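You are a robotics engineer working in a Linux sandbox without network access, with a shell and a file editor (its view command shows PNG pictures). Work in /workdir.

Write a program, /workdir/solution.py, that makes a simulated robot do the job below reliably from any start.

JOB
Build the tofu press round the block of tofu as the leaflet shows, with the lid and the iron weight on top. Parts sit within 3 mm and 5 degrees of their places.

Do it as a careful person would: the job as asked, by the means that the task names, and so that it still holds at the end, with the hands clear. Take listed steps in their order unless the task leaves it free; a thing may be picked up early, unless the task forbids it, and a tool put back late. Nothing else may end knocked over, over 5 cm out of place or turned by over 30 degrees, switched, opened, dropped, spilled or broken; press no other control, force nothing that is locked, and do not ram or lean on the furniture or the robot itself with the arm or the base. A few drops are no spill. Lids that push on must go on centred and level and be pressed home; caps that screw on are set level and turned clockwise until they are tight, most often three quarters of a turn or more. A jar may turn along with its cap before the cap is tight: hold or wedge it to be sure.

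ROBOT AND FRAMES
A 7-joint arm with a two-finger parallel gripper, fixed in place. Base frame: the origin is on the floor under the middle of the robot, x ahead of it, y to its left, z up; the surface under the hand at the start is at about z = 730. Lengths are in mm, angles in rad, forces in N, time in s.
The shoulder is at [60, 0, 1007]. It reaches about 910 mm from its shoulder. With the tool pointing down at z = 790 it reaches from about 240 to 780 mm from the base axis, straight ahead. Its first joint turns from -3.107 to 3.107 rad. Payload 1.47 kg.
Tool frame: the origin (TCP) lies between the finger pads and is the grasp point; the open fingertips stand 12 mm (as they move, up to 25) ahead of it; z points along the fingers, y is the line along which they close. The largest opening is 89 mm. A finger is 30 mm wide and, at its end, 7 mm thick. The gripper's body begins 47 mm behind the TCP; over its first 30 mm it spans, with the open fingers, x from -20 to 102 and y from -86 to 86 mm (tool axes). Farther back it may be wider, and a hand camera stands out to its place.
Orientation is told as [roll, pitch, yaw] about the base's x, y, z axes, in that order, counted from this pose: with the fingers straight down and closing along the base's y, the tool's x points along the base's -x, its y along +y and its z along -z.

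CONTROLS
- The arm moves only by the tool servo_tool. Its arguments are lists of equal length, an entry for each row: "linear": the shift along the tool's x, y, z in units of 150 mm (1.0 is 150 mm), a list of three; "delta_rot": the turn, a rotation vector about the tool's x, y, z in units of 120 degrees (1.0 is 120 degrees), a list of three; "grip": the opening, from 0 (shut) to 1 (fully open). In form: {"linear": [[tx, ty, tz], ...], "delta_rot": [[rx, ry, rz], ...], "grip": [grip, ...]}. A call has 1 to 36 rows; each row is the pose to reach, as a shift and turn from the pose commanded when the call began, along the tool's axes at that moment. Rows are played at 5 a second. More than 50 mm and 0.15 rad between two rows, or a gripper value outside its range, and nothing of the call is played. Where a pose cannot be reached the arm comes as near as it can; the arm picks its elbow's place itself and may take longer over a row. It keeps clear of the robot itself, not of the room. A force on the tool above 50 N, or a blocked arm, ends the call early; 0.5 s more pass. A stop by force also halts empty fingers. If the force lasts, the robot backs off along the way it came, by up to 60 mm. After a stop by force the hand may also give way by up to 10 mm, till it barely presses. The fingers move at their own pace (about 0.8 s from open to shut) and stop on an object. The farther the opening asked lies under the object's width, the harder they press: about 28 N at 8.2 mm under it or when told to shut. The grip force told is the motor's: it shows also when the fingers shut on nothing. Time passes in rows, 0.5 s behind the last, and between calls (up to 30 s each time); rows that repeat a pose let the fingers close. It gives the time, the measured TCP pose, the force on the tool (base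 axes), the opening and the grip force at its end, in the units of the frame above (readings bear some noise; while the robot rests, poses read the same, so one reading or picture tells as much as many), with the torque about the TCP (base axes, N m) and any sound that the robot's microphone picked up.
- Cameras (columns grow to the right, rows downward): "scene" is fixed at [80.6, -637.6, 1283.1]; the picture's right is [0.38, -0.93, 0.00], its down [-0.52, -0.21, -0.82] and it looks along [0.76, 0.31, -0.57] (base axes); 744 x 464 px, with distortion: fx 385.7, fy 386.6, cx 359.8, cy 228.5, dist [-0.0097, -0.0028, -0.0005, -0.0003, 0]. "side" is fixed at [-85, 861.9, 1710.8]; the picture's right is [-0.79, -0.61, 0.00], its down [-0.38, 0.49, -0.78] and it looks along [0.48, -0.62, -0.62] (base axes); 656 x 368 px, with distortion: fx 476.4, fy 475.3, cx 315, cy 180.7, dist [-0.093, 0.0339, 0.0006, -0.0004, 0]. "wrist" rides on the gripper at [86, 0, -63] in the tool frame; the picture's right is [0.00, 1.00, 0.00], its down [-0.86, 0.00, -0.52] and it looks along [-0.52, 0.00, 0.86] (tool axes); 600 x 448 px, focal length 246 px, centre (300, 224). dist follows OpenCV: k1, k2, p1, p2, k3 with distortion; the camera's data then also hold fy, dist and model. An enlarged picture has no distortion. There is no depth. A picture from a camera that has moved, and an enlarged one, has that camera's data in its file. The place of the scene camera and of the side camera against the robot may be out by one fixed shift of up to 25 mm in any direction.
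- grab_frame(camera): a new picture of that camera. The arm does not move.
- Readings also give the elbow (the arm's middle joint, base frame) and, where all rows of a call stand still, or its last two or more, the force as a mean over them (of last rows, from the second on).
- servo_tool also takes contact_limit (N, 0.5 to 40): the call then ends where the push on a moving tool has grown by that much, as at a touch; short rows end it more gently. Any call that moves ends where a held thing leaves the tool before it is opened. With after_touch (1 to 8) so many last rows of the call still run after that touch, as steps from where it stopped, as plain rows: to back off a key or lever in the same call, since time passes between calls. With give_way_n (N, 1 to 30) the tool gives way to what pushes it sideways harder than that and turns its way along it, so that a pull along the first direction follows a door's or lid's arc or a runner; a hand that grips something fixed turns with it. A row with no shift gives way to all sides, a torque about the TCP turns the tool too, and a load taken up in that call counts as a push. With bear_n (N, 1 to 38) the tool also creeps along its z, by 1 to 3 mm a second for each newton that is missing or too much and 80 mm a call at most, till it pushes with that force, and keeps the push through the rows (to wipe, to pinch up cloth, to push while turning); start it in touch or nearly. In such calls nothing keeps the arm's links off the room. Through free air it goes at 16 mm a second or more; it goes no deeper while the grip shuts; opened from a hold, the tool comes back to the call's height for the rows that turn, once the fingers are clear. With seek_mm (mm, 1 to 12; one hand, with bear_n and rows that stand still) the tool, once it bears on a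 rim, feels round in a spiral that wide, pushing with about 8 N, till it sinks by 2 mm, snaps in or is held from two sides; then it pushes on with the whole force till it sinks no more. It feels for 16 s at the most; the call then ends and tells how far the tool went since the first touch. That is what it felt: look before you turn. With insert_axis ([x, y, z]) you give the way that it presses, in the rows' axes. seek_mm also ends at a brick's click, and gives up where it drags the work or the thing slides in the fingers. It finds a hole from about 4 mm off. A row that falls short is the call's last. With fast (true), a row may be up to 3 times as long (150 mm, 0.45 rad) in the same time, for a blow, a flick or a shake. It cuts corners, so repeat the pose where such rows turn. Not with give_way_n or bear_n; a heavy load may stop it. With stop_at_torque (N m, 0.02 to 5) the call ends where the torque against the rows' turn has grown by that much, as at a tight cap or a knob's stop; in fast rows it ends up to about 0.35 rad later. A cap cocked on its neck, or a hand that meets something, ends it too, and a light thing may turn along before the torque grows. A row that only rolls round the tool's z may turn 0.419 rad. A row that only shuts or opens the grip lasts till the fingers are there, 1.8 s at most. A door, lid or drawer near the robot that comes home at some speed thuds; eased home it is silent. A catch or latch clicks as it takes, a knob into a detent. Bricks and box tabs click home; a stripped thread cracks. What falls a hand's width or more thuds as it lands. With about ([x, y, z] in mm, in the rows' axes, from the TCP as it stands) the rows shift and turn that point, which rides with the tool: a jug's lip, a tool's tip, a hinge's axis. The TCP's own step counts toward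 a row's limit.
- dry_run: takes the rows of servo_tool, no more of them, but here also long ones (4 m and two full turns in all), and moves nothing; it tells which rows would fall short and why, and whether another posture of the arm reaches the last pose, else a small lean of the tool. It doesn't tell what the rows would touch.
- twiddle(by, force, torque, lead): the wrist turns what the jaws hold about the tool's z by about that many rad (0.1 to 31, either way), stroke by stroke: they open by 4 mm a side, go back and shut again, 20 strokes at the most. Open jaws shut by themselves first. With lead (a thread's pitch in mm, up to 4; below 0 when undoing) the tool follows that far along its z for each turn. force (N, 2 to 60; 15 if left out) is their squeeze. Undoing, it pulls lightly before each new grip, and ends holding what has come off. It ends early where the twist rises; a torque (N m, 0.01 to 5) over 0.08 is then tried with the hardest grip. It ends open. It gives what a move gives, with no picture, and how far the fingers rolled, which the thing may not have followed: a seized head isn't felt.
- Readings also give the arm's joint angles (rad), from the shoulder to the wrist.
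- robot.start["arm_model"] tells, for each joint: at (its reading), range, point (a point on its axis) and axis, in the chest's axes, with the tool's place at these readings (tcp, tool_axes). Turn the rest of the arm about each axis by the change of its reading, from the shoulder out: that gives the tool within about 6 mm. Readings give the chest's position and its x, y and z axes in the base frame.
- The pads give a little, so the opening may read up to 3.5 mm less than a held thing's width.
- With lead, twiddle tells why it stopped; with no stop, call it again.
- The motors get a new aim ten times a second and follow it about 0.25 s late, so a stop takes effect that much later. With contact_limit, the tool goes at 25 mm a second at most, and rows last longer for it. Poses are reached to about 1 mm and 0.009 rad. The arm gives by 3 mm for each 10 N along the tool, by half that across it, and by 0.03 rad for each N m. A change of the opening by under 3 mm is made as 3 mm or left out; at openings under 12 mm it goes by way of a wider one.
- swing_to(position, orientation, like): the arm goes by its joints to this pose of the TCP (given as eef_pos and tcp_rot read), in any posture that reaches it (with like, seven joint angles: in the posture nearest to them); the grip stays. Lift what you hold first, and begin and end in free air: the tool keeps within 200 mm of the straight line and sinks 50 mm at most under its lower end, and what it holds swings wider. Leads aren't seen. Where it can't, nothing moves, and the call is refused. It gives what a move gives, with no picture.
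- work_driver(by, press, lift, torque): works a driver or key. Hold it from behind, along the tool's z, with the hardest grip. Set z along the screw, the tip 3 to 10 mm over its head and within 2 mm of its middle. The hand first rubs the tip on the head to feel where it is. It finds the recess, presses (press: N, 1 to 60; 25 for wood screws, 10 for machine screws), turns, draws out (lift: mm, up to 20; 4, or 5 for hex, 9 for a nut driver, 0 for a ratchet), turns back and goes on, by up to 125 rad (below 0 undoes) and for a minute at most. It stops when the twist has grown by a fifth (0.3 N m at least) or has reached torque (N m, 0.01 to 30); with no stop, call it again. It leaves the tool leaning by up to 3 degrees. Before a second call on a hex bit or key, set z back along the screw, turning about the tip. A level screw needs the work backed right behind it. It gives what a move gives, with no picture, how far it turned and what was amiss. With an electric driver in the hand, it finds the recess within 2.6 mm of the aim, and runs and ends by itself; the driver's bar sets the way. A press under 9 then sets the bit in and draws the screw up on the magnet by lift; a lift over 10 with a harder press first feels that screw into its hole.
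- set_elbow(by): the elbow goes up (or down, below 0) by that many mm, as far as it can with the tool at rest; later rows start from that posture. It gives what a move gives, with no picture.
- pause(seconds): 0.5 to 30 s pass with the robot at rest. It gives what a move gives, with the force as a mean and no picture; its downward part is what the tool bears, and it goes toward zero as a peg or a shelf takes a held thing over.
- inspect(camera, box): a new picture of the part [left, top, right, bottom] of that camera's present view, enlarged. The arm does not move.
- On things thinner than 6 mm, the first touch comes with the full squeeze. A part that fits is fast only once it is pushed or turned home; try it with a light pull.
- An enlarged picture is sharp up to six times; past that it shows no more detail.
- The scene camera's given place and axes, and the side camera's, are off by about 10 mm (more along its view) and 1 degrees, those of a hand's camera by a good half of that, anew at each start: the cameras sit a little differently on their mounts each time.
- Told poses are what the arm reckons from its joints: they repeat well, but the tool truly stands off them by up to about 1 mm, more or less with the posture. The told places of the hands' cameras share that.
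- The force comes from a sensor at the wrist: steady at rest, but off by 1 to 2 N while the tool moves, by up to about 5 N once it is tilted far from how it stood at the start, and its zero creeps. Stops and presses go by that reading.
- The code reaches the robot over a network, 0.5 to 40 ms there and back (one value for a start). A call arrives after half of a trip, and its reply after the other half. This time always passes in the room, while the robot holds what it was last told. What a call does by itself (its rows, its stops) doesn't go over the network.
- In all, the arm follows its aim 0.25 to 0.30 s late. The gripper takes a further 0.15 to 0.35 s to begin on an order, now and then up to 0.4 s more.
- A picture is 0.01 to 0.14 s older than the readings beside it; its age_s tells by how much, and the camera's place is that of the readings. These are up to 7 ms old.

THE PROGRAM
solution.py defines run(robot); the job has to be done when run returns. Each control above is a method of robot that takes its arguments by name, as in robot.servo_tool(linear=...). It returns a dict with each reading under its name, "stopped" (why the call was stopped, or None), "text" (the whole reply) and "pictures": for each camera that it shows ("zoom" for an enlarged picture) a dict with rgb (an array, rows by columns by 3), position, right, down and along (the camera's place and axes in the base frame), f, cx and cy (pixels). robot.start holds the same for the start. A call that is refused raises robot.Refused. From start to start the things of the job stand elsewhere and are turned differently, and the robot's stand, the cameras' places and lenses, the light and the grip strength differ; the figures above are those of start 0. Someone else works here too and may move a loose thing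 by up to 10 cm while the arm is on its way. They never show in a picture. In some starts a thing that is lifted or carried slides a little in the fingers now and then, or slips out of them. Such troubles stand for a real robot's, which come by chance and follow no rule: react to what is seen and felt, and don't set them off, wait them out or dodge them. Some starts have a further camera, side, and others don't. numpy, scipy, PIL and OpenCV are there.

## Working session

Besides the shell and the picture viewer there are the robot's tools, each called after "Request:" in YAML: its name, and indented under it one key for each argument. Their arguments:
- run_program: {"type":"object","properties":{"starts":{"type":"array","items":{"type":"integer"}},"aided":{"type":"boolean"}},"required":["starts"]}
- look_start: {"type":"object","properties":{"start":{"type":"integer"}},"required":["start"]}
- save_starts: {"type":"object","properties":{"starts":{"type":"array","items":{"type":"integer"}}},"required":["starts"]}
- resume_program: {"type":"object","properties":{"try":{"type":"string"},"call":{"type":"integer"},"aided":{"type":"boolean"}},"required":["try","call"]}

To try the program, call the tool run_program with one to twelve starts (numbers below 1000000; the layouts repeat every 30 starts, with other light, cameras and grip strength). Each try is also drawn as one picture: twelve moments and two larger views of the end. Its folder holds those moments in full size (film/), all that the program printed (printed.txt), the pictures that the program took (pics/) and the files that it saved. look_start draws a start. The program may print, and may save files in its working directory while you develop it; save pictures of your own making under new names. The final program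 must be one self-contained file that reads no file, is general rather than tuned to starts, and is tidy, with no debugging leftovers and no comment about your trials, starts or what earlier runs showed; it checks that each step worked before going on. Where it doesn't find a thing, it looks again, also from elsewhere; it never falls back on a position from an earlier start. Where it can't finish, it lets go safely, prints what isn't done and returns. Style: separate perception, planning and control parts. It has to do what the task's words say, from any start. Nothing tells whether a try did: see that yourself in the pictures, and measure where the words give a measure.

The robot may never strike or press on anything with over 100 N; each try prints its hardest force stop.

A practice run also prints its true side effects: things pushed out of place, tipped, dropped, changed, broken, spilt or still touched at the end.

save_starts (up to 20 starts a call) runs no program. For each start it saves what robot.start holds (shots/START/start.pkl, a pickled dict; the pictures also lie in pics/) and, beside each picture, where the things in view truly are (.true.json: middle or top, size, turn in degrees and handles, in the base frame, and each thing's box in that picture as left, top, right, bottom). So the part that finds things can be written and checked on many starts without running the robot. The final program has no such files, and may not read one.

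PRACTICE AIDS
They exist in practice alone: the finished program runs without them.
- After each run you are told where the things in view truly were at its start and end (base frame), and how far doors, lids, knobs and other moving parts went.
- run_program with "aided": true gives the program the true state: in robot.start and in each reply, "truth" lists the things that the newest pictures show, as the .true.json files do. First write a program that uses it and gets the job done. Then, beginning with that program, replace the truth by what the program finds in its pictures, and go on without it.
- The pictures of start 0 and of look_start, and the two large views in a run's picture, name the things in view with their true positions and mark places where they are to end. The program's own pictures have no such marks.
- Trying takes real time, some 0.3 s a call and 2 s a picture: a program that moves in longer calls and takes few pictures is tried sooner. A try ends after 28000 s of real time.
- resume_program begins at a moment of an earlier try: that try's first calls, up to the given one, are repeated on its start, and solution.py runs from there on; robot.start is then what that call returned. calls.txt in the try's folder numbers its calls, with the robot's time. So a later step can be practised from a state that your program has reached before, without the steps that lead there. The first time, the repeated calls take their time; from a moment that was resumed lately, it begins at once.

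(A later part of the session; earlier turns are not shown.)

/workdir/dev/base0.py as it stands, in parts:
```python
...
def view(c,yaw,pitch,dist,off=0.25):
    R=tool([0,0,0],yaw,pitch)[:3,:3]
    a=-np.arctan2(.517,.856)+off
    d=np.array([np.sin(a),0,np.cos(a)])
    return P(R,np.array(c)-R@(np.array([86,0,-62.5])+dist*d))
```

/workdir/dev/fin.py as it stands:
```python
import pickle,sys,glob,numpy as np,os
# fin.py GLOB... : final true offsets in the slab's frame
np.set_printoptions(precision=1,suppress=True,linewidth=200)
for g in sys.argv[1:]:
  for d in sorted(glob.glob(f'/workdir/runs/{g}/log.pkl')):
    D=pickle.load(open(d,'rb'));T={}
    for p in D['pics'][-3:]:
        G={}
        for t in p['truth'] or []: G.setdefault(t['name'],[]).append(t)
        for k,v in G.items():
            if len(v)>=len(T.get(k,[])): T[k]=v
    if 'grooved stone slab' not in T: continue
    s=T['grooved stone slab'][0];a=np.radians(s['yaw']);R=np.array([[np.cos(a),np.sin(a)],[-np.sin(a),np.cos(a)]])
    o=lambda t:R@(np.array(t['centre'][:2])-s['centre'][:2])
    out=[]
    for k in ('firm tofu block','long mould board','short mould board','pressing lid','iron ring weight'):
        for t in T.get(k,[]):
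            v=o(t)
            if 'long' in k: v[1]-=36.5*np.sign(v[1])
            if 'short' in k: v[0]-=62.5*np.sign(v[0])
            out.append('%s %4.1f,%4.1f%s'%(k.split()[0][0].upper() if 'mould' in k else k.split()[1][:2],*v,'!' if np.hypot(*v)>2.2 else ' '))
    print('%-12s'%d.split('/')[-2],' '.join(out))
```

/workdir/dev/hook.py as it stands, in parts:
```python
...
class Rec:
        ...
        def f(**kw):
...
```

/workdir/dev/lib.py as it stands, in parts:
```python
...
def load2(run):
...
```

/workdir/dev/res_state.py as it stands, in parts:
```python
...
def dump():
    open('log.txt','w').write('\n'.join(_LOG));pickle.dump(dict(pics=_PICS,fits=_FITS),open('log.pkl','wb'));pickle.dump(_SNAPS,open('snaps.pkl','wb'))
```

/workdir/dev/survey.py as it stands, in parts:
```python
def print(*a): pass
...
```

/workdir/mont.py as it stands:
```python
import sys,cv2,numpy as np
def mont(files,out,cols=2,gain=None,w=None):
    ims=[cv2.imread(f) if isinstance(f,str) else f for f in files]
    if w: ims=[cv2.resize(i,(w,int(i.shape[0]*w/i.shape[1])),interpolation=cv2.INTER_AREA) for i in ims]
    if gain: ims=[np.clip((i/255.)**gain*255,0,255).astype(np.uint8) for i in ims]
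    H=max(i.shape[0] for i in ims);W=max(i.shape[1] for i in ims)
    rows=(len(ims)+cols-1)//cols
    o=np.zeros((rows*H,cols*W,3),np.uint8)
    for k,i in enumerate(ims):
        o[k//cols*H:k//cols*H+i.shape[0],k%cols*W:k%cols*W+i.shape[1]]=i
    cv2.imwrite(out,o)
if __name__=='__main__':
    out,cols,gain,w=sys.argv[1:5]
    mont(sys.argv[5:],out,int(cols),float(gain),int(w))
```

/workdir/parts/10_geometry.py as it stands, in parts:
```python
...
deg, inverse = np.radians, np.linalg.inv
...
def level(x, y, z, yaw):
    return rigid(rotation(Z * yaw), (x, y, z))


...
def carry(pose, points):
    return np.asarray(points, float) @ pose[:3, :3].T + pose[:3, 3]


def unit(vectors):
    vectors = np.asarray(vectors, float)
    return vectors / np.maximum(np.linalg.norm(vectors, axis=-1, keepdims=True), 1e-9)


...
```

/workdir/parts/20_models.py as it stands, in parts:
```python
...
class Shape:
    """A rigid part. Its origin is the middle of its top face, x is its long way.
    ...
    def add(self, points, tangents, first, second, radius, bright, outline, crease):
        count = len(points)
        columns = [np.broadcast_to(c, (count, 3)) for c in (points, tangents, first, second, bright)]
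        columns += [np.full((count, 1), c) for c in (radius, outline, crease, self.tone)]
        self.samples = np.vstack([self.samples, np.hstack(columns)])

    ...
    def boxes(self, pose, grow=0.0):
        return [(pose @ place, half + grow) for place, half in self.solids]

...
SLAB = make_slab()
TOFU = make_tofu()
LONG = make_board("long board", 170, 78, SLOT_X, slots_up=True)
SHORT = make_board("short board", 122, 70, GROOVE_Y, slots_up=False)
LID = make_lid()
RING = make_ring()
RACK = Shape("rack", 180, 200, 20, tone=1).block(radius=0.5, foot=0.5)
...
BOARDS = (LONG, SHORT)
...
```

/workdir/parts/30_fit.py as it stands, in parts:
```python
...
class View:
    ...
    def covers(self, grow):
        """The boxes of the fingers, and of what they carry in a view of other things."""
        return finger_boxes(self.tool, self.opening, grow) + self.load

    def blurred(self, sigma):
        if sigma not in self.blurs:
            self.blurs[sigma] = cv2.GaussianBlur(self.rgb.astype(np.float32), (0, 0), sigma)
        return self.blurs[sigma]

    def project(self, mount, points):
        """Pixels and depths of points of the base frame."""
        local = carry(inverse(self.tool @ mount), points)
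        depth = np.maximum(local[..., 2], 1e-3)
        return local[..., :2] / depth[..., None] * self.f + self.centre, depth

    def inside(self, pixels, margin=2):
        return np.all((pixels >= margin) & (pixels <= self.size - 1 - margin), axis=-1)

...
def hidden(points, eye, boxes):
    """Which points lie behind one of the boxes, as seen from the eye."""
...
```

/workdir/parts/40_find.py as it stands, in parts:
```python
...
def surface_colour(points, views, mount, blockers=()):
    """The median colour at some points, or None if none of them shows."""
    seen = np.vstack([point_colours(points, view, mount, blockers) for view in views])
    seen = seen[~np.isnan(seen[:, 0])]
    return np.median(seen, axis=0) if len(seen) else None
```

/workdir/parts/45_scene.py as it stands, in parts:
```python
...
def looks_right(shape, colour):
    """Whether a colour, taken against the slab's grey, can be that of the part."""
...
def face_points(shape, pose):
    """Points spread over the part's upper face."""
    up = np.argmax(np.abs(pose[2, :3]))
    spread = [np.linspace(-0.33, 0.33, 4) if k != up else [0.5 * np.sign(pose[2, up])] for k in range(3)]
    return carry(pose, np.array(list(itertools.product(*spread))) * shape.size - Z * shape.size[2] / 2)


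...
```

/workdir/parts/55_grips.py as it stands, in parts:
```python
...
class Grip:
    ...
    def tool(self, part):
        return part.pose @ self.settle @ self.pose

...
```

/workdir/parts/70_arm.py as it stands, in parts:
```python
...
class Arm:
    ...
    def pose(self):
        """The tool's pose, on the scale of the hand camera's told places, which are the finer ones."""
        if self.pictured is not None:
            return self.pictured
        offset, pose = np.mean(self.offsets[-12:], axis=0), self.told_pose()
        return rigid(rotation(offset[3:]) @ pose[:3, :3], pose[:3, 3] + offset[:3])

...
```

Request:
run_program:
  starts: [60,61,62,63,65,66,71,76]
  aided: true

```text
start 60: the program ran to its end; ended at 509 s after 333 calls; force stops 0; side effects: none; picture: runs/048_start60/film.png
truly, at the start (base frame, mm): grooved stone slab middle [660.0, 30.0, 743.0], turned 66.0 degrees; firm tofu block middle [387.0, 31.0, 754.0], turned -17.0 degrees; long mould board middle [658.0, 294.0, 777.0], turned -121.0 degrees; short mould board middle [569.0, 347.0, 773.0], turned -121.0 degrees; long mould board middle [703.0, 268.0, 777.0], turned -121.0 degrees; short mould board middle [613.0, 320.0, 773.0], turned -121.0 degrees; pressing lid middle [682.0, -251.0, 765.0], turned -84.0 degrees; iron ring weight middle [601.0, -315.0, 745.0], turned 179.0 degrees; blue tofu plate middle [555.0, -190.0, 734.0], turned -90.0 degrees
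truly, at the end (base frame, mm): grooved stone slab middle [660.0, 30.0, 743.0], turned 66.0 degrees; firm tofu block middle [660.0, 30.0, 780.0], turned 67.0 degrees; long mould board middle [693.0, 15.0, 787.0], turned -114.0 degrees; short mould board middle [685.0, 86.0, 791.0], turned 156.0 degrees; long mould board middle [626.0, 45.0, 787.0], turned -114.0 degrees; short mould board middle [634.0, -27.0, 791.0], turned 156.0 degrees; pressing lid middle [660.0, 30.0, 839.0], turned -114.0 degrees; iron ring weight middle [660.0, 30.0, 831.0], turned -178.0 degrees; leaflet middle [926.0, -17.0, 863.0], turned -90.0 degrees; blue tofu plate middle [555.0, -190.0, 734.0], turned -90.0 degrees; board holder middle [635.0, 307.0, 740.0], turned -121.0 degrees
Trying again: the tofu is not where it was.
FORCED DROP ('long board', 2) 0.65
Trying again: the long board slipped out of the fingers.
Done: the press is built, with the lid and the weight on top.

start 61: the program ran to its end; ended at 594 s after 345 calls; force stops 0; side effects: none; picture: runs/048_start61/film.png
truly, at the start (base frame, mm): grooved stone slab middle [467.0, 138.0, 743.0], turned -108.0 degrees; firm tofu block middle [441.0, -81.0, 762.0], turned 147.0 degrees; long mould board middle [535.0, 436.0, 777.0], turned -61.0 degrees; short mould board middle [443.0, 386.0, 773.0], turned -61.0 degrees; long mould board middle [580.0, 461.0, 777.0], turned -61.0 degrees; short mould board middle [489.0, 411.0, 773.0], turned -61.0 degrees; pressing lid middle [751.0, -153.0, 765.0], turned 135.0 degrees; iron ring weight middle [657.0, 183.0, 745.0], turned -49.0 degrees; blue tofu plate middle [498.0, -111.0, 734.0], turned -87.0 degrees
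truly, at the end (base frame, mm): grooved stone slab middle [467.0, 138.0, 743.0], turned -108.0 degrees; firm tofu block middle [468.0, 138.0, 780.0], turned -108.0 degrees; long mould board middle [432.0, 149.0, 787.0], turned -108.0 degrees; short mould board middle [487.0, 197.0, 791.0], turned 162.0 degrees; long mould board middle [502.0, 126.0, 787.0], turned -108.0 degrees; short mould board middle [447.0, 78.0, 791.0], turned 162.0 degrees; pressing lid middle [467.0, 138.0, 839.0], turned -109.0 degrees; iron ring weight middle [467.0, 138.0, 831.0], turned -88.0 degrees; blue tofu plate middle [499.0, -111.0, 734.0], turned -87.0 degrees; board holder middle [511.0, 423.0, 740.0], turned -62.0 degrees
FORCED DROP ('long board', 1) 0.16
Trying again: the long board slipped out of the fingers.
Done: the press is built, with the lid and the weight on top.

start 62: the program ran to its end; ended at 209 s after 113 calls; force stops 0; side effects: none; picture: runs/048_start62/film.png
truly, at the start (base frame, mm): grooved stone slab middle [513.0, 75.0, 743.0], turned -27.0 degrees; firm tofu block middle [410.0, -113.0, 763.0], turned 116.0 degrees; long mould board middle [617.0, 339.0, 777.0], turned -93.0 degrees; short mould board middle [514.0, 345.0, 773.0], turned -93.0 degrees; long mould board middle [669.0, 336.0, 777.0], turned -93.0 degrees; short mould board middle [566.0, 342.0, 773.0], turned -93.0 degrees; pressing lid middle [748.0, -180.0, 765.0], turned 85.0 degrees; iron ring weight middle [716.0, 55.0, 745.0], turned -75.0 degrees
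truly, at the end (base frame, mm): grooved stone slab middle [513.0, 75.0, 743.0], turned -27.0 degrees; firm tofu block middle [410.0, -113.0, 763.0], turned 116.0 degrees; long mould board middle [617.0, 339.0, 777.0], turned -93.0 degrees; short mould board middle [514.0, 345.0, 773.0], turned -93.0 degrees; long mould board middle [669.0, 336.0, 777.0], turned -93.0 degrees; short mould board middle [566.0, 342.0, 773.0], turned -93.0 degrees; pressing lid middle [748.0, -180.0, 765.0], turned 85.0 degrees; iron ring weight middle [716.0, 55.0, 745.0], turned -75.0 degrees; blue tofu plate middle [454.0, -153.0, 734.0], turned -98.0 degrees
Not done, because the slab was not found. Not in place: tofu, long board, long board, short board, short board, lid, ring weight

start 63: the program ran to its end; ended at 590 s after 355 calls; force stops 0; side effects: none; picture: runs/048_start63/film.png
truly, at the start (base frame, mm): grooved stone slab middle [511.0, -15.0, 743.0], turned 173.0 degrees; firm tofu block middle [746.0, 31.0, 754.0], turned 111.0 degrees; long mould board middle [637.0, 244.0, 777.0], turned -115.0 degrees; short mould board middle [542.0, 288.0, 773.0], turned -115.0 degrees; long mould board middle [684.0, 223.0, 777.0], turned -115.0 degrees; short mould board middle [590.0, 266.0, 773.0], turned -115.0 degrees; pressing lid middle [842.0, -353.0, 765.0], turned -172.0 degrees; iron ring weight middle [664.0, -271.0, 745.0], turned 110.0 degrees; blue tofu plate middle [555.0, -240.0, 734.0], turned -90.0 degrees
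truly, at the end (base frame, mm): grooved stone slab middle [511.0, -15.0, 743.0], turned 173.0 degrees; firm tofu block middle [511.0, -15.0, 780.0], turned 173.0 degrees; long mould board middle [516.0, 22.0, 787.0], turned -7.0 degrees; short mould board middle [573.0, -23.0, 791.0], turned -98.0 degrees; long mould board middle [506.0, -51.0, 787.0], turned 172.0 degrees; short mould board middle [449.0, -6.0, 791.0], turned 82.0 degrees; pressing lid middle [512.0, -15.0, 839.0], turned 172.0 degrees; iron ring weight middle [512.0, -14.0, 831.0], turned -147.0 degrees; blue tofu plate middle [555.0, -240.0, 734.0], turned -90.0 degrees; board holder middle [611.0, 257.0, 740.0], turned -114.0 degrees; leaflet middle [921.0, -52.0, 863.0], turned -88.0 degrees
FORCED DROP ('long board', 1) 0.51
Trying again: the long board slipped out of the fingers.
Done: the press is built, with the lid and the weight on top.

start 65: the program ran to its end; ended at 754 s after 464 calls; force stops 0; side effects: none; picture: runs/048_start65/film.png
truly, at the start (base frame, mm): grooved stone slab middle [397.0, -15.0, 743.0], turned 120.0 degrees; firm tofu block middle [839.0, -363.0, 754.0], turned 124.0 degrees; long mould board middle [678.0, 247.0, 777.0], turned -106.0 degrees; short mould board middle [578.0, 277.0, 773.0], turned -106.0 degrees; long mould board middle [728.0, 233.0, 777.0], turned -106.0 degrees; short mould board middle [628.0, 262.0, 773.0], turned -106.0 degrees; pressing lid middle [745.0, -133.0, 765.0], turned -139.0 degrees; iron ring weight middle [607.0, 1.0, 745.0], turned 65.0 degrees; blue tofu plate middle [555.0, -240.0, 734.0], turned -90.0 degrees
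truly, at the end (base frame, mm): grooved stone slab middle [397.0, -15.0, 743.0], turned 120.0 degrees; firm tofu block middle [398.0, -14.0, 780.0], turned 120.0 degrees; long mould board middle [429.0, 3.0, 787.0], turned 120.0 degrees; short mould board middle [428.0, -70.0, 791.0], turned -150.0 degrees; long mould board middle [365.0, -33.0, 787.0], turned 120.0 degrees; short mould board middle [366.0, 40.0, 791.0], turned 29.0 degrees; pressing lid middle [397.0, -15.0, 839.0], turned -60.0 degrees; iron ring weight middle [397.0, -15.0, 831.0], turned 85.0 degrees; blue tofu plate middle [555.0, -240.0, 734.0], turned -90.0 degrees; board holder middle [653.0, 255.0, 740.0], turned -106.0 degrees
Trying again: the tofu is not where it was.
FORCED DROP ('short board', 4) 0.33
Trying again: the short board slipped out of the fingers.
Done: the press is built, with the lid and the weight on top.

start 66: the program ran to its end; ended at 622 s after 376 calls; force stops 0; side effects: none; picture: runs/048_start66/film.png
truly, at the start (base frame, mm): grooved stone slab middle [513.0, -2.0, 743.0], turned 2.0 degrees; firm tofu block middle [498.0, -279.0, 760.0], turned -70.0 degrees; long mould board middle [690.0, 224.0, 777.0], turned -91.0 degrees; short mould board middle [586.0, 227.0, 773.0], turned -91.0 degrees; long mould board middle [742.0, 223.0, 777.0], turned -91.0 degrees; short mould board middle [638.0, 226.0, 773.0], turned -91.0 degrees; pressing lid middle [732.0, -29.0, 765.0], turned 87.0 degrees; iron ring weight middle [742.0, -256.0, 745.0], turned -83.0 degrees; board holder middle [664.0, 225.0, 740.0], turned -91.0 degrees
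truly, at the end (base frame, mm): grooved stone slab middle [513.0, -2.0, 743.0], turned 2.0 degrees; firm tofu block middle [513.0, -2.0, 780.0], turned 2.0 degrees; long mould board middle [512.0, 34.0, 787.0], turned -178.0 degrees; short mould board middle [576.0, 0.0, 791.0], turned 92.0 degrees; long mould board middle [514.0, -39.0, 787.0], turned -178.0 degrees; short mould board middle [451.0, -5.0, 791.0], turned -88.0 degrees; pressing lid middle [513.0, -2.0, 839.0], turned 3.0 degrees; iron ring weight middle [514.0, -2.0, 831.0], turned -134.0 degrees; board holder middle [664.0, 225.0, 740.0], turned -91.0 degrees; blue tofu plate middle [596.0, -278.0, 734.0], turned -117.0 degrees; leaflet middle [921.0, -48.0, 863.0], turned -83.0 degrees
FORCED DROP ('short board', 4) 0.31
Trying again: the short board slipped out of the fingers.
Trying again: the ring weight is not where it was.
Done: the press is built, with the lid and the weight on top.

start 71: the program ran to its end; ended at 629 s after 386 calls; force stops 0; side effects: none; picture: runs/048_start71/film.png
truly, at the start (base frame, mm): grooved stone slab middle [626.0, 92.0, 743.0], turned 118.0 degrees; firm tofu block middle [511.0, -214.0, 763.0], turned 94.0 degrees; long mould board middle [636.0, 381.0, 777.0], turned -57.0 degrees; short mould board middle [549.0, 324.0, 773.0], turned -57.0 degrees; long mould board middle [679.0, 409.0, 777.0], turned -57.0 degrees; short mould board middle [592.0, 352.0, 773.0], turned -57.0 degrees; pressing lid middle [715.0, -134.0, 765.0], turned -109.0 degrees; iron ring weight middle [511.0, -378.0, 745.0], turned 34.0 degrees; blue tofu plate middle [519.0, -168.0, 734.0], turned -96.0 degrees
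truly, at the end (base frame, mm): grooved stone slab middle [626.0, 92.0, 743.0], turned 118.0 degrees; firm tofu block middle [626.0, 92.0, 780.0], turned 118.0 degrees; long mould board middle [657.0, 109.0, 787.0], turned 118.0 degrees; short mould board middle [595.0, 147.0, 791.0], turned -152.0 degrees; long mould board middle [593.0, 75.0, 787.0], turned 118.0 degrees; short mould board middle [655.0, 37.0, 791.0], turned -152.0 degrees; pressing lid middle [625.0, 92.0, 839.0], turned -62.0 degrees; iron ring weight middle [625.0, 92.0, 831.0], turned 104.0 degrees; leaflet middle [919.0, 207.0, 863.0], turned -83.0 degrees; blue tofu plate middle [519.0, -168.0, 734.0], turned -96.0 degrees; board holder middle [614.0, 367.0, 740.0], turned -57.0 degrees
FORCED DROP ('long board', 2) 0.28
Trying again: the long board slipped out of the fingers.
Done: the press is built, with the lid and the weight on top.

start 76: the program ran to its end; ended at 233 s after 102 calls; force stops 0; side effects: none; picture: runs/048_start76/film.png
truly, at the start (base frame, mm): grooved stone slab middle [532.0, 133.0, 743.0], turned 14.0 degrees; firm tofu block middle [535.0, -324.0, 754.0], turned 0.0 degrees; long mould board middle [571.0, 433.0, 777.0], turned -71.0 degrees; short mould board middle [473.0, 400.0, 773.0], turned -71.0 degrees; long mould board middle [621.0, 450.0, 777.0], turned -71.0 degrees; short mould board middle [522.0, 417.0, 773.0], turned -71.0 degrees; pressing lid middle [732.0, -130.0, 765.0], turned 165.0 degrees; iron ring weight middle [696.0, -16.0, 745.0], turned -170.0 degrees; board holder middle [547.0, 425.0, 740.0], turned -71.0 degrees
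truly, at the end (base frame, mm): grooved stone slab middle [532.0, 133.0, 743.0], turned 14.0 degrees; firm tofu block middle [535.0, -324.0, 754.0], turned 0.0 degrees; long mould board middle [571.0, 433.0, 777.0], turned -71.0 degrees; short mould board middle [473.0, 400.0, 773.0], turned -71.0 degrees; long mould board middle [621.0, 450.0, 777.0], turned -71.0 degrees; short mould board middle [522.0, 417.0, 773.0], turned -71.0 degrees; pressing lid middle [732.0, -130.0, 765.0], turned 165.0 degrees; iron ring weight middle [696.0, -16.0, 745.0], turned -170.0 degrees
Not done, because the tofu was not found. Not in place: tofu, long board, long board, short board, short board, lid, ring weight
```

```bash
cd /workdir; python3 dev/fin.py '048*'; ./cl 048_start62 0 45 f | grep -v TRUTH | cut -c1-170 | head -60; ./cl 048_start76 0 60 f | grep -E "fit.*tofu|^>" | cut -c1-170 | head -30; cat dev/sf.py dev/last.py
```

```text
048_start60  to  0.0, 0.0  L -0.3, 0.3  L -0.1, 0.7  S -1.2,-0.1  S -0.1, 0.6  li  0.0, 0.0  ri  0.0, 0.0 
048_start61  to -0.3, 1.0  L  0.4,-0.2  L  0.6, 0.5  S  0.2, 0.8  S  0.7,-0.5  li  0.0, 0.0  ri  0.0, 0.0 
048_start62  to -6.4,-214.3! L -27.2,245.9! L 20.5,266.9! S -59.2,241.0! S -11.5,262.0! li 325.2,-120.5! ri 190.0,74.3!
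048_start63  to  0.0, 0.0  L -0.5,-0.8  L  0.6,-0.2  S -0.0, 0.4  S  0.1,-1.4  li -1.0,-0.1  ri -0.9,-1.1 
048_start65  to  0.4,-1.4  L -0.4,-0.2  L  0.4, 0.2  S -0.6, 0.7  S  0.6,-0.7  li  0.0, 0.0  ri  0.0, 0.0 
048_start66  to  0.0, 0.0  L  0.3,-0.5  L -0.3,-0.5  S  0.5,-0.2  S  0.4,-0.8  li  0.0, 0.0  ri  1.0,-0.0 
048_start71  to  0.0, 0.0  L  0.5, 1.1  L  0.5, 0.6  S  0.6, 1.6  S  0.3, 0.2  li  0.5, 0.9  ri  0.5, 0.9 
048_start76  to -107.6,-444.2! L 110.4,245.2! L 163.0,249.6! S -55.2,273.3! S -3.5,278.0! li 130.4,-303.6! ri 123.1,-184.2!
> calibrate
> survey
 #1 r1 t1.3 pos [ 371.1 124.8 1100.3] F [ 0.1 -0.4 0. ] w 14.1 gf 0.0 
 #2 swing rows 0 t6.5 pos [ 540. -29.7 1100. ] F [ 0. -0.1 0.2] w 14.1 gf 0.0
 #5 r13 t10.8 pos [ 539.7 -330.5 1100.2] F [ 0.3 -0.2 0.1] w 14.1 gf 0.0 
 #8 r27 t18.0 pos [ 540.6 -259.2 1099.9] F [ 0. -0.6 0. ] w 14.1 gf 0.0 
 #9 r4 t19.4 pos [ 540.2 -249.9 1099.9] F [ 0. -0.7 -0.2] w 14.1 gf 0.1 
 #12 r12 t23.6 pos [ 540.6 30.4 1100.5] F [-0.2 -0.3 0.2] w 14.1 gf 0.1 
 #15 r12 t27.7 pos [ 541. 330.3 1101.4] F [-0.3 0.1 -0.1] w 14.1 gf 0.0 
 #18 r27 t34.9 pos [ 541.2 259.2 1101. ] F [ 0. -0.2 0.2] w 14.1 gf 0.1 
 #19 r4 t36.2 pos [ 540.2 250. 1100.4] F [0. 0. 0.1] w 14.1 gf 0.1 
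 fit6 search slab sc 0.50 n 315 [513.54 72.91 771.59] yaw 152.72 tilt 0.55 d (-0.72 -0.85 15.59 | 0.52 0.18 0.78) true [513.0, 75.0, 743.0] -27.0 top 756.0
 #22 r13 t46.5 pos [514.2 -15.7 952.1] F [ 0.1 -0.1 0.2] w 14.1 gf 0.0 
 #25 r11 t50.5 pos [483.2 109.4 908.5] F [ 0.2 -0.3 -0.1] w 14.1 gf 0.0 
 #28 r11 t54.5 pos [511.3 72.4 971.1] F [-0.1 -0.3 0.2] w 14.1 gf 0.1 
 #31 r17 t59.7 pos [514.9 161.6 952. ] F [0.2 0. 0.3] w 14.1 gf 0.1 
 #34 r11 t63.8 pos [514. -32. 922.] F [ 0.1 -0.3 0.1] w 14.1 gf 0.1 
 fit12 search slab sc 0.60 n 307 [514.58 79.94 756.18] yaw 150.32 tilt 5.89 d (3.27 2.28 0.18 | -5.22 2.73 -1.51) true [513.0, 75.0, 743.0] -27.0 top 756.0
 fit14 search slab sc 0.85 n 308 [509.01 76.30 770.18] yaw 152.72 tilt 0.73 d (4.47 1.17 14.18 | -0.56 -0.46 -1.56) true [513.0, 75.0, 743.0] -27.0 top 756.0
 fit16 search slab sc 0.79 n 315 [511.39 73.95 770.67] yaw 152.67 tilt 0.94 d (0.14 -1.08 14.67 | 0.39 -0.85 -1.61) true [513.0, 75.0, 743.0] -27.0 top 756.0
 fit18 search slab sc 0.90 n 307 [513.50 81.09 769.64] yaw 152.64 tilt 0.84 d (-0.54 -9.55 13.64 | 0.78 0.31 0.69) true [513.0, 75.0, 743.0] -27.0 top 756.0
 fit20 search slab sc 0.81 n 314 [513.48 66.58 768.49] yaw 152.85 tilt 0.56 d (0.46 4.58 12.49 | 0.53 -0.17 0.90) true [513.0, 75.0, 743.0] -27.0 top 756.0
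 fit22 calibrate slab sc 0.68 n 2707 [512.21 75.22 754.97] yaw 152.95 tilt 0.00 d (1.20 0.48 0.03 | 0.00 -0.00 2.02)
> survey
 #37 r3 t67.7 pos [513.6 -31.6 950.2] F [-0.1 -0.2 0. ] w 14.1 gf 0.0 
 #38 r6 t69.5 pos [ 513.1 -31.9 1099.9] F [ 0. -0.1 -0.2] w 14.1 gf 0.0 
 #39 r27 t75.4 pos [ 595.8 -30.2 1042.9] F [-0.3 -0.1 0.3] w 14.1 gf 0.1 
 #40 r2 t76.4 pos [ 600.9 -30. 1039.9] F [ 0.1 -0.4 -0.1] w 14.1 gf 0.0 
 #43 r13 t80.8 pos [ 599.1 -329.6 1038.9] F [ 0. -0.2 -0.2] w 14.1 gf 0.1 
> calibrate
> survey
 fit29 search tofu sc 0.83 n 248 [535.12 -323.27 774.83] yaw 1.03 tilt 0.37 d (-2.38 -0.77 -6.55 | -0.19 -0.31 1.03)
 fit33 search tofu sc 0.56 n 184 [611.74 129.80 762.10] yaw 104.00 tilt 6.33 d (-0.94 -4.14 -19.28 | 6.05 1.87 3.91)
 fit41 search tofu sc 0.62 n 233 [535.20 -344.62 751.91] yaw 0.32 tilt 91.76 d (-4.22 -9.48 -2.16 | 1.76 -4.69 -0.17)
 fit45 search tofu sc 0.45 n 28 [906.39 41.75 758.84] yaw 89.09 tilt 89.63 d (-3.25 -2.54 9.89 | -0.38 -0.91 1.80)
> survey
 fit91 search tofu sc 0.93 n 223 [535.07 -323.31 775.95] yaw 0.58 tilt 0.22 d (-2.43 -0.81 -5.43 | -0.21 0.06 0.58)
 fit92 search tofu sc 0.53 n 192 [531.28 132.91 766.02] yaw 15.52 tilt 9.37 d (-6.55 -0.41 -15.37 | -1.68 -9.21 0.38)
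 fit103 search tofu sc 0.55 n 211 [535.24 -344.57 753.44] yaw 0.56 tilt 93.57 d (-4.76 -7.95 -1.93 | 3.57 0.55 -0.04)
 fit107 search tofu sc 0.50 n 51 [573.82 404.48 751.78] yaw -70.74 tilt 87.20 d (-2.05 -9.61 -2.21 | -2.79 -0.66 -3.49)
> survey
exec(open('/workdir/dev/lib.py').read())
P,F=load2(sys.argv[1]);ims=[]
for a in sys.argv[2:]:
    if a[0]=='p': ims.append(draw(P[int(a[1:])]['view'],None,[]));continue
    f=F[int(a.rstrip('r'))]
    for v in f['V'][:6]: ims.append(draw(v,f['mount'],[] if a[-1]=='r' else [(f['shape'],f['pose'])],f['blockers']))
mont(ims,'pics/sf.png',2 if len(ims)<5 else 3)
exec(open('/workdir/dev/lib.py').read())
# last.py RUN:IDX ... raw pictures
ims=[]
for a in sys.argv[1:]:
    run,idx=a.split(':');P,F=load2(run)
    for i in idx.split(','): ims.append(draw(P[int(i)]['view'],None,[]))
    del P,F
mont(ims,'pics/sf.png',2 if len(ims)<5 else 3)
```

```bash
cd /workdir && grep -E "calibrate slab" runs/048_start62/log.txt | cut -c1-170; python3 dev/sf.py 048_start62 12 14 16 18 20 6; cp pics/sf.png pics/a.png; python3 dev/sf.py 048_start76 29r
```

```text
  fit22 calibrate slab sc 0.68 n 2707 [512.21 75.22 754.97] yaw 152.95 tilt 0.00 d (1.20 0.48 0.03 | 0.00 -0.00 2.02) 
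  fit45 calibrate slab sc 0.47 n 2415 [512.31 75.02 755.37] yaw 148.67 tilt 0.00 d (0.77 0.05 -0.10 | 0.00 -0.00 -0.04) 
  fit68 calibrate slab sc 0.71 n 2658 [512.25 75.17 755.05] yaw 152.86 tilt 0.00 d (1.19 0.43 0.07 | 0.00 -0.00 1.85) 
```

View /workdir/pics/a.png

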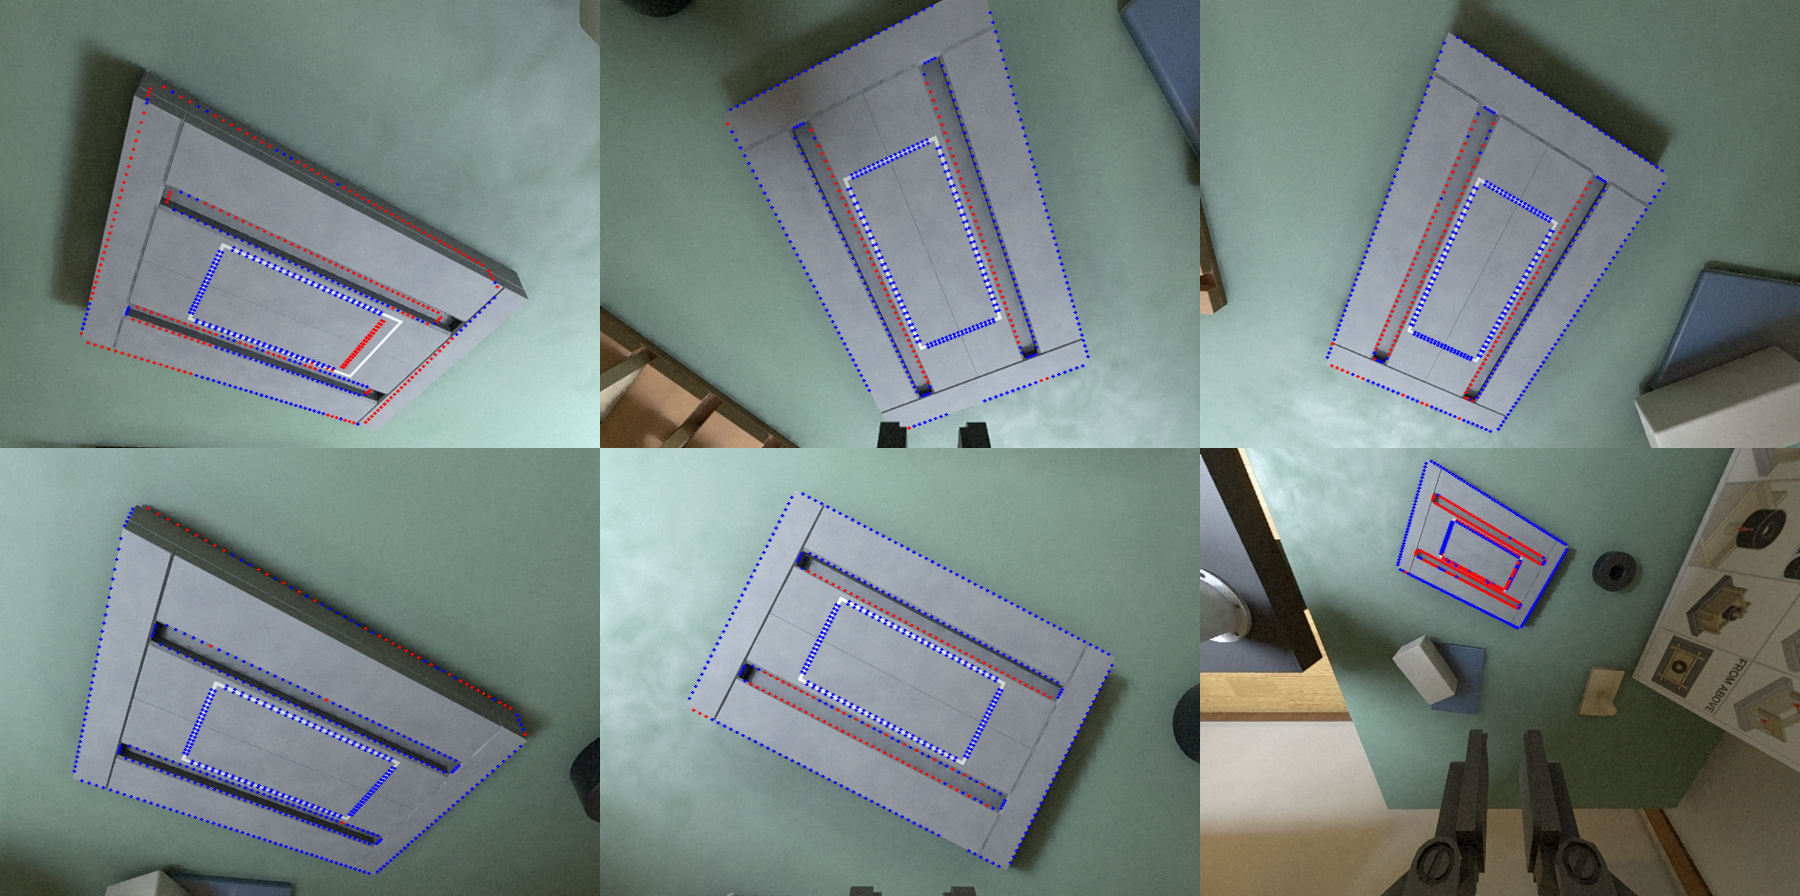

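View /workdir/pics/sf.png

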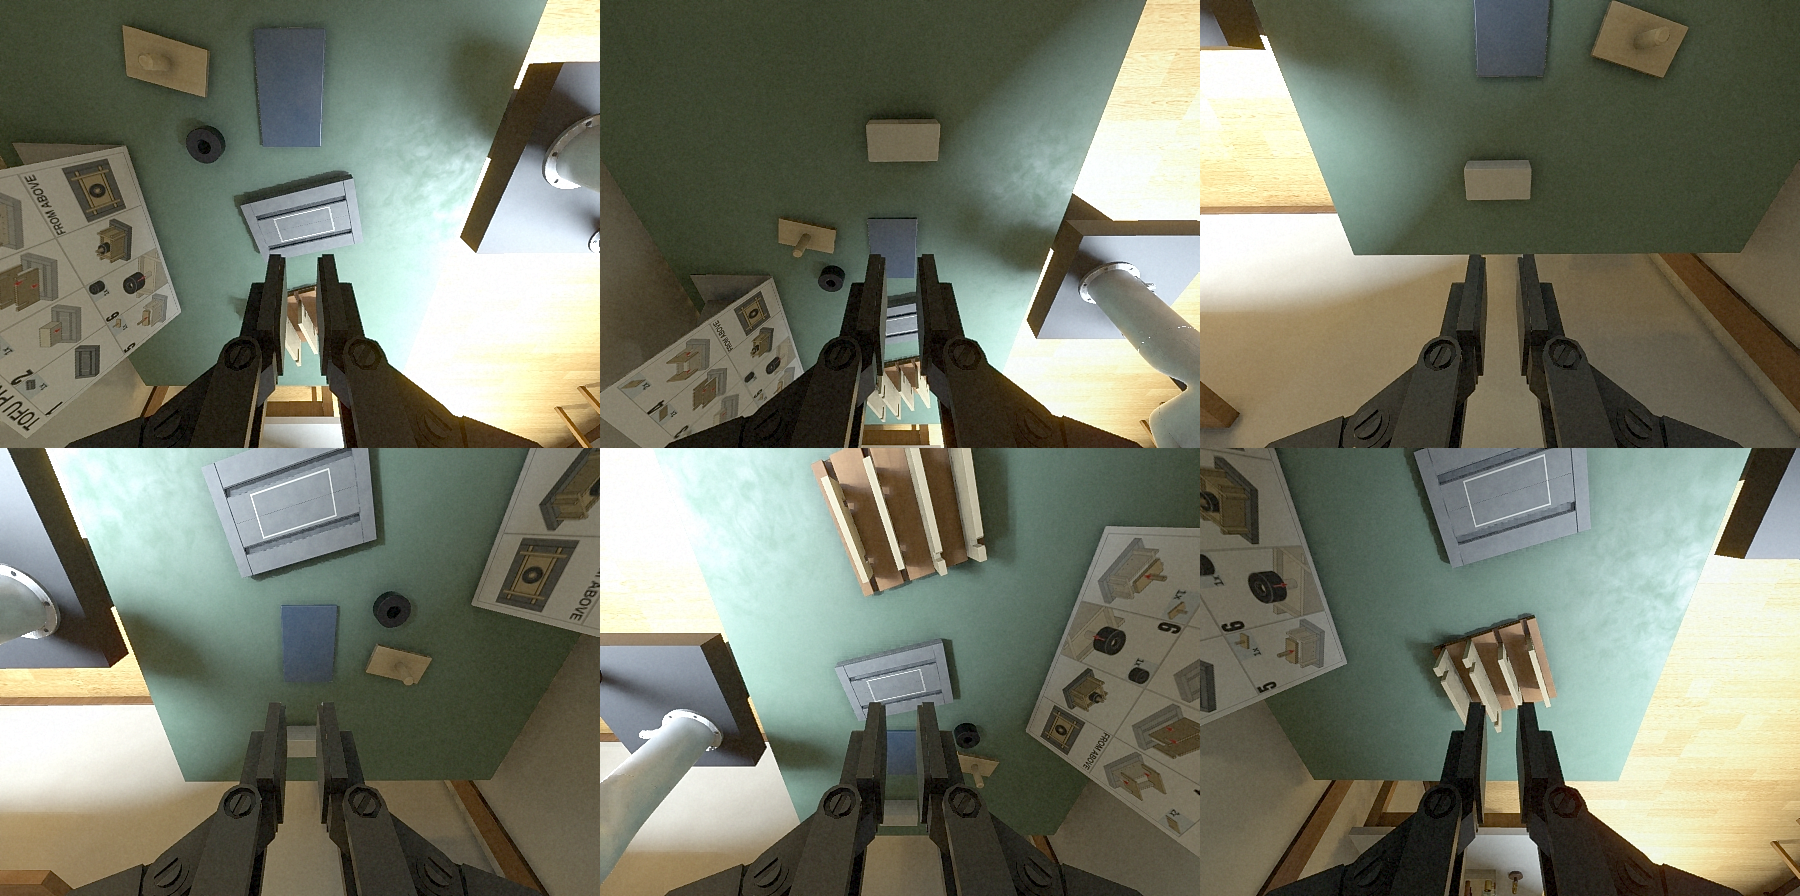

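```bash
cd /workdir/dev && cat > t42.py <<'E'
from lib import *
import os
seen=set()
def ring_pts(shape,pose,table):
    r=np.hypot(*shape.size[:2])/2+25;a=np.linspace(0,6.28,24,endpoint=False)
    return np.c_[pose[0,3]+r*np.cos(a),pose[1,3]+r*np.sin(a),np.full(24,table)]
for d in sorted(glob.glob('/workdir/runs/0[3-4]*/snaps.pkl')+glob.glob('/workdir/runs/048_start76/log.pkl'))[::-1]:
    run=d.split('/')[-2];st=run.split('start')[1]
    if st in seen or not open(f'/workdir/runs/{run}/log.txt').read().startswith('> calib'): continue
    P,F=load2(run);c=[f for f in F if f['who']=='calibrate']
    if not c or st=='62': continue
    seen.add(st);c=c[-1];mount=c['mount'];V=c['V'][-6:];slab=c['pose']
    grey=surface_colour(carry(slab,np.array([(x, y, 0) for x in range(-45, 46, 15) for y in (-18, -8, 8, 18)])),c['V'][:-6],mount)
    T={}
    for p in P[:6]:
        for t in p['truth'] or []: T[t['name']]=t
    out=''
    for name,sh in (('firm tofu block',TOFU),('pressing lid',LID),('iron ring weight',RING)):
        if name not in T: continue
        t=T[name];pose=level(*t['centre'][:2],t['foot_top_z'][1]-(58 if sh is LID else 0),deg(t['yaw']))
        col=surface_colour(face_points(sh,pose),V,mount);tab=surface_colour(ring_pts(sh,pose,730),V,mount)
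        out+=' | %5.2f %5.2f %5.2f %s loc %5.2f %5.2f %5.2f'%(*(col-grey),'  ' if looks_right(sh,col-grey) else 'XX',*(col-tab))
    print('%3s'%st,out)
    del P,F
E
PYTHONPATH=$PYTHONPATH:/workdir python3 t42.py
```

```text
 76  | -0.59  0.18 -0.37 XX loc  0.48  0.21  0.10 | -0.70  0.29 -0.57 XX loc  0.34  0.35 -0.13 | -1.90  0.09 -0.13    loc -1.14  0.21  0.17
 71  |  0.25  0.06 -0.12    loc  0.59  0.22  0.07 |  0.25  0.14 -0.29    loc  0.35  0.33 -0.10 | -1.31  0.03 -0.06    loc -1.15  0.20  0.13
 66  |  0.31  0.04 -0.08    loc  0.69  0.21  0.07 |  0.16  0.13 -0.30    loc  0.49  0.31 -0.11 | -1.70  0.05 -0.06    loc -1.15  0.22  0.15
 65  | -0.02  0.04 -0.11    loc  0.48  0.21  0.12 | -0.12  0.15 -0.31    loc  0.30  0.33 -0.11 | -1.23 -0.02  0.12    loc -0.87  0.16  0.30
 63  |  0.31  0.04 -0.09    loc  0.49  0.22  0.10 | -0.27  0.17 -0.34    loc  0.37  0.34 -0.10 | -1.96  0.07 -0.10    loc -1.30  0.24  0.12
 61  |  0.25  0.05 -0.10    loc  1.00  0.19  0.05 | -0.02  0.15 -0.32    loc  0.37  0.33 -0.11 | -1.31  0.01 -0.02    loc -1.25  0.20  0.16
 60  |  0.51  0.03 -0.06    loc  0.46  0.18  0.07 | -0.19  0.17 -0.34    loc  0.32  0.33 -0.13 | -1.69  0.07 -0.10    loc -1.02  0.21  0.11
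 70  |  0.43  0.04 -0.09    loc  0.56  0.22  0.10 |  0.14  0.14 -0.31    loc  0.37  0.33 -0.11 | -1.54  0.02 -0.04    loc -1.08  0.17  0.16
 68  | -0.08  0.07 -0.16    loc  0.56  0.23  0.01 |  0.33  0.13 -0.26    loc  0.43  0.30 -0.11 | -1.89  0.04 -0.11    loc -1.30  0.21  0.12
 49  | -0.09  0.10 -0.17    loc  0.37  0.21 -0.04 | -0.57  0.25 -0.49 XX loc  0.35  0.33 -0.10 | -1.78  0.08 -0.16    loc -0.94  0.17  0.18
 46  | -0.06  0.06 -0.15    loc  0.48  0.22  0.07 |  0.02  0.15 -0.32    loc  0.40  0.33 -0.11 | -1.45  0.03 -0.03    loc -1.27  0.22  0.17
 44  | -0.08  0.06 -0.14    loc  0.57  0.23  0.06 | -0.03  0.15 -0.31    loc  0.29  0.33 -0.11 | -1.74  0.04 -0.06    loc -1.19  0.22  0.16
 32  | -0.25  0.14 -0.24 XX loc  0.47  0.23 -0.07 | -0.73  0.32 -0.65 XX loc  0.35  0.33 -0.11 | -2.05  0.10 -0.14    loc -1.21  0.20  0.19
 48  | -0.31  0.04 -0.12    loc  0.55  0.21  0.12 | -0.45  0.15 -0.32    loc  0.35  0.33 -0.11 | -1.80  0.01 -0.03    loc -0.95  0.18  0.20
 41  |  0.16  0.06 -0.13    loc  0.66  0.22  0.07 |  0.16  0.15 -0.30    loc  0.37  0.33 -0.11 | -1.38  0.00 -0.06    loc -1.06  0.17  0.14
 40  |  0.40  0.04 -0.08    loc  0.51  0.22  0.10 |  0.08  0.15 -0.31    loc  0.34  0.34 -0.11 | -1.34  0.02 -0.04    loc -0.93  0.17  0.16
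  4  |  0.09  0.03 -0.07    loc  0.64  0.18  0.16 | -0.23  0.15 -0.32    loc  0.40  0.32 -0.12 | -1.79  0.05 -0.04    loc -1.19  0.22  0.19
 38  |  0.05  0.06 -0.14    loc  0.61  0.22  0.06 | -0.16  0.14 -0.28    loc  0.47  0.32 -0.10 | -1.33 -0.03  0.09    loc -0.79  0.15  0.29
 36  |  0.30  0.04 -0.08    loc  0.66  0.22  0.08 |  0.15  0.14 -0.30    loc  0.44  0.32 -0.11 | -1.66  0.04 -0.06    loc -1.19  0.22  0.14
 35  | -0.01  0.06 -0.13    loc  0.55  0.23  0.09 | -0.00  0.15 -0.31    loc  0.41  0.33 -0.11 | -1.47  0.02 -0.04    loc -1.24  0.21  0.15
 30  |  0.15  0.03 -0.09    loc  0.54  0.20  0.09 | -0.08  0.15 -0.32    loc  0.44  0.33 -0.13 | -1.37 -0.02  0.08    loc -0.87  0.15  0.27
  9  |  0.08  0.05 -0.11    loc  0.72  0.19  0.09 | -0.12  0.15 -0.31    loc  0.38  0.33 -0.11 | -1.43 -0.02  0.06    loc -0.89  0.15  0.26
 19  | -0.08  0.05 -0.13    loc  0.58  0.21  0.00 | -0.29  0.15 -0.35    loc  0.36  0.33 -0.10 | -1.74  0.01  0.06    loc -1.05  0.18  0.30
  0  |  0.69 -0.08  0.13    loc  0.41  0.21  0.04 | -0.44  0.19 -0.46    loc  0.39  0.35 -0.12 | -1.80 -0.01 -0.04    loc -0.93  0.13  0.31
  7  |  0.55  0.05 -0.09    loc  0.54  0.23  0.10 |  0.22  0.14 -0.29    loc  0.40  0.32 -0.10 | -1.46  0.03 -0.07    loc -1.14  0.20  0.14
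 17  |  0.43  0.04 -0.08    loc  0.60  0.18  0.05 | -0.14  0.17 -0.34    loc  0.28  0.34 -0.12 | -1.73  0.06 -0.10    loc -1.12  0.23  0.13
 16  | -0.16  0.08 -0.16    loc  0.45  0.23  0.07 | -0.11  0.16 -0.32    loc  0.41  0.34 -0.11 | -1.62  0.03 -0.06    loc -1.28  0.22  0.14
 15  |  0.44  0.03 -0.06    loc  0.63  0.20  0.06 | -0.14  0.16 -0.32    loc  0.33  0.34 -0.11 | -1.52  0.02 -0.06    loc -1.28  0.21  0.12
 14  |  0.11  0.06 -0.14    loc  0.64  0.23  0.06 |  0.11  0.15 -0.31    loc  0.33  0.34 -0.11 | -1.60  0.04 -0.07    loc -1.22  0.22  0.15
  3  |  0.04  0.04 -0.10    loc  0.55  0.20  0.09 | -0.28  0.15 -0.32    loc  0.35  0.32 -0.10 | -1.36 -0.03  0.08    loc -0.79  0.15  0.26
  2  | -0.09  0.07 -0.15    loc  0.51  0.21  0.00 | -0.03  0.16 -0.32    loc  0.38  0.34 -0.11 | -1.36  0.00 -0.02    loc -1.19  0.19  0.17
 13  | -0.16  0.06 -0.14    loc  0.69  0.21  0.10 | -0.34  0.15 -0.33    loc  0.41  0.33 -0.10 | -1.96 -0.06  0.13    loc -1.18  0.14  0.35
 12  |  0.14  0.05 -0.11    loc  0.58  0.22  0.04 | -0.16  0.16 -0.32    loc  0.36  0.34 -0.11 | -1.54  0.02 -0.04    loc -1.11  0.15  0.16
  1  |  0.19  0.05 -0.10    loc  1.04  0.20  0.05 | -0.28  0.17 -0.33    loc  0.33  0.35 -0.11 | -1.49  0.02 -0.02    loc -1.36  0.21  0.16
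```

```bash
cd /workdir/dev && cat > t43.py <<'E'
from lib import *
seen=set()
def tints(view,grey):
    red,green,blue=np.moveaxis(np.log(view.blurred(0.8)[::2,::2]+4),2,0)
    colour=np.dstack([green,red-green,blue-green,np.ones_like(red)])
    bare=cv2.erode(((colour[...,:3]-grey)@(0,1,.5)<-0.14).astype(np.float32),np.ones((3,3)))
    small=cv2.resize(colour*bare[...,None],None,fx=.25,fy=.25,interpolation=cv2.INTER_AREA)
    near=cv2.resize(sum(cv2.GaussianBlur(small,(0,0),s)/s**2 for s in (2,6,20)),bare.shape[::-1])
    return colour[...,:3]-near[...,:3]/(near[...,3:]+1e-12),bare
D={};ims=[]
for d in sorted(glob.glob('/workdir/runs/0[3-4]*/snaps.pkl')+glob.glob('/workdir/runs/048_start76/log.pkl'))[::-1]:
    run=d.split('/')[-2];st=run.split('start')[1]
    if st in seen or not open(f'/workdir/runs/{run}/log.txt').read().startswith('> calib'): continue
    P,F=load2(run);c=[f for f in F if f['who']=='calibrate']
    if not c or st=='62': continue
    seen.add(st);c=c[-1];mount=c['mount'];V=c['V'][-6:];slab=c['pose']
    grey=surface_colour(carry(slab,np.array([(x, y, 0) for x in range(-45, 46, 15) for y in (-18, -8, 8, 18)])),c['V'][:-6],mount)
    T={}
    for p in P[:6]:
        G={}
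        for t in p['truth'] or []: G.setdefault(t['name'],[]).append(t)
        for k,v in G.items():
            if len(v)>len(T.get(k,[])): T[k]=v
    items=[]
    for name,sh in (('firm tofu block',TOFU),('pressing lid',LID),('iron ring weight',RING),('long mould board',LONG),('short mould board',SHORT),('grooved stone slab',SLAB),('board holder',RACK),('blue tofu plate',Shape('plate',140,90,8))):
        for t in T.get(name,[]): items.append((sh,level(*t['centre'][:2],t['foot_top_z'][1]-(58 if sh is LID else 0),deg(t['yaw']))))
    for v in V:
        tt,bare=tints(v,grey);eye=(v.tool@mount)[:3,3]
        if st in('76','0','32','65') and v in V[::4]: ims.append(np.hstack([v.rgb[::2,::2,::-1],np.clip(np.dstack([tt[...,2]*300,tt[...,0]*100,tt[...,1]*300])+110,0,255).astype('u1')]))
        for sh,pose in items:
            groups=[(sh.name,face_points(sh,pose))] if sh not in BOARDS else [('side',carry(pose,[(x,s*4.6,z) for x in (-20,0,20) for z in (-12,-25) for s in (-1,1)])),('edge',carry(pose,[(x,0,0.1) for x in (-20,-10,0,10,20)]))]
            for n,pts in groups:
                px,dp=v.project(mount,pts);bx=[b for s2,p2 in items for b in s2.boxes(p2,-.5 if p2 is pose else 2)]+v.covers(3)
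                ok=v.inside(px)&~hidden(pts,eye,bx)&(dp>20)&(unit(eye-pts)[:,2]>.5)
                if n=='side': ok&=abs(unit(eye-pts)@pose[:3,1])>.3
                if ok.sum()>2: q=(px[ok]/2).astype(int);D.setdefault(n,[]).append(np.median(tt[q[:,1],q[:,0]],0))
    del P,F
for n,v in D.items():
    v=np.array(v);v=np.c_[v,v[:,1]-v[:,2],v[:,1]+.5*v[:,2]];print('%-12s'%n,len(v),' | '.join('%5.2f %5.2f %5.2f %5.2f'%tuple(np.percentile(v[:,k],(1,10,90,99))) for k in range(5)))
pickle.dump(D,open('/workdir/pics/tints.pkl','wb'))
cv2.imwrite('/workdir/pics/a.png',np.vstack([np.hstack(ims[i:i+2]) for i in range(0,len(ims),2)]))
E
PYTHONPATH=$PYTHONPATH:/workdir python3 t43.py
```

```text
lid          145  0.29  0.37  0.48  0.53 |  0.30  0.32  0.35  0.36 | -0.14 -0.12 -0.09 -0.08 |  0.40  0.42  0.46  0.48 |  0.25  0.26  0.29  0.30
ring weight  106 -1.44 -1.28 -0.76 -0.62 |  0.12  0.14  0.23  0.24 |  0.05  0.12  0.29  0.38 | -0.25 -0.15  0.09  0.13 |  0.18  0.25  0.31  0.36
side         78 -0.89 -0.43  0.67  0.89 |  0.23  0.28  0.39  0.44 | -0.39 -0.28 -0.02  0.09 |  0.14  0.31  0.67  0.83 |  0.22  0.25  0.28  0.31
edge         321 -0.05  0.26  0.85  1.33 |  0.19  0.24  0.32  0.39 | -0.26 -0.09  0.01  0.13 |  0.12  0.24  0.39  0.64 |  0.18  0.23  0.29  0.31
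slab         158 -0.07  0.08  0.28  0.43 |  0.15  0.16  0.20  0.22 |  0.12  0.15  0.20  0.22 | -0.04 -0.02  0.02  0.09 |  0.23  0.25  0.29  0.31
plate        163 -0.66 -0.43 -0.12 -0.07 | -0.05 -0.04  0.08  0.13 |  0.21  0.28  0.39  0.41 | -0.45 -0.41 -0.21 -0.11 |  0.08  0.15  0.24  0.26
tofu         129  0.19  0.39  0.73  1.03 |  0.17  0.19  0.24  0.26 | -0.00  0.05  0.13  0.18 |  0.00  0.07  0.18  0.25 |  0.21  0.24  0.29  0.30
rack         77 -1.21 -1.04 -0.59 -0.31 |  0.50  0.53  0.65  0.70 | -0.64 -0.55 -0.31 -0.25 |  0.75  0.86  1.19  1.29 |  0.28  0.34  0.41  0.47
```

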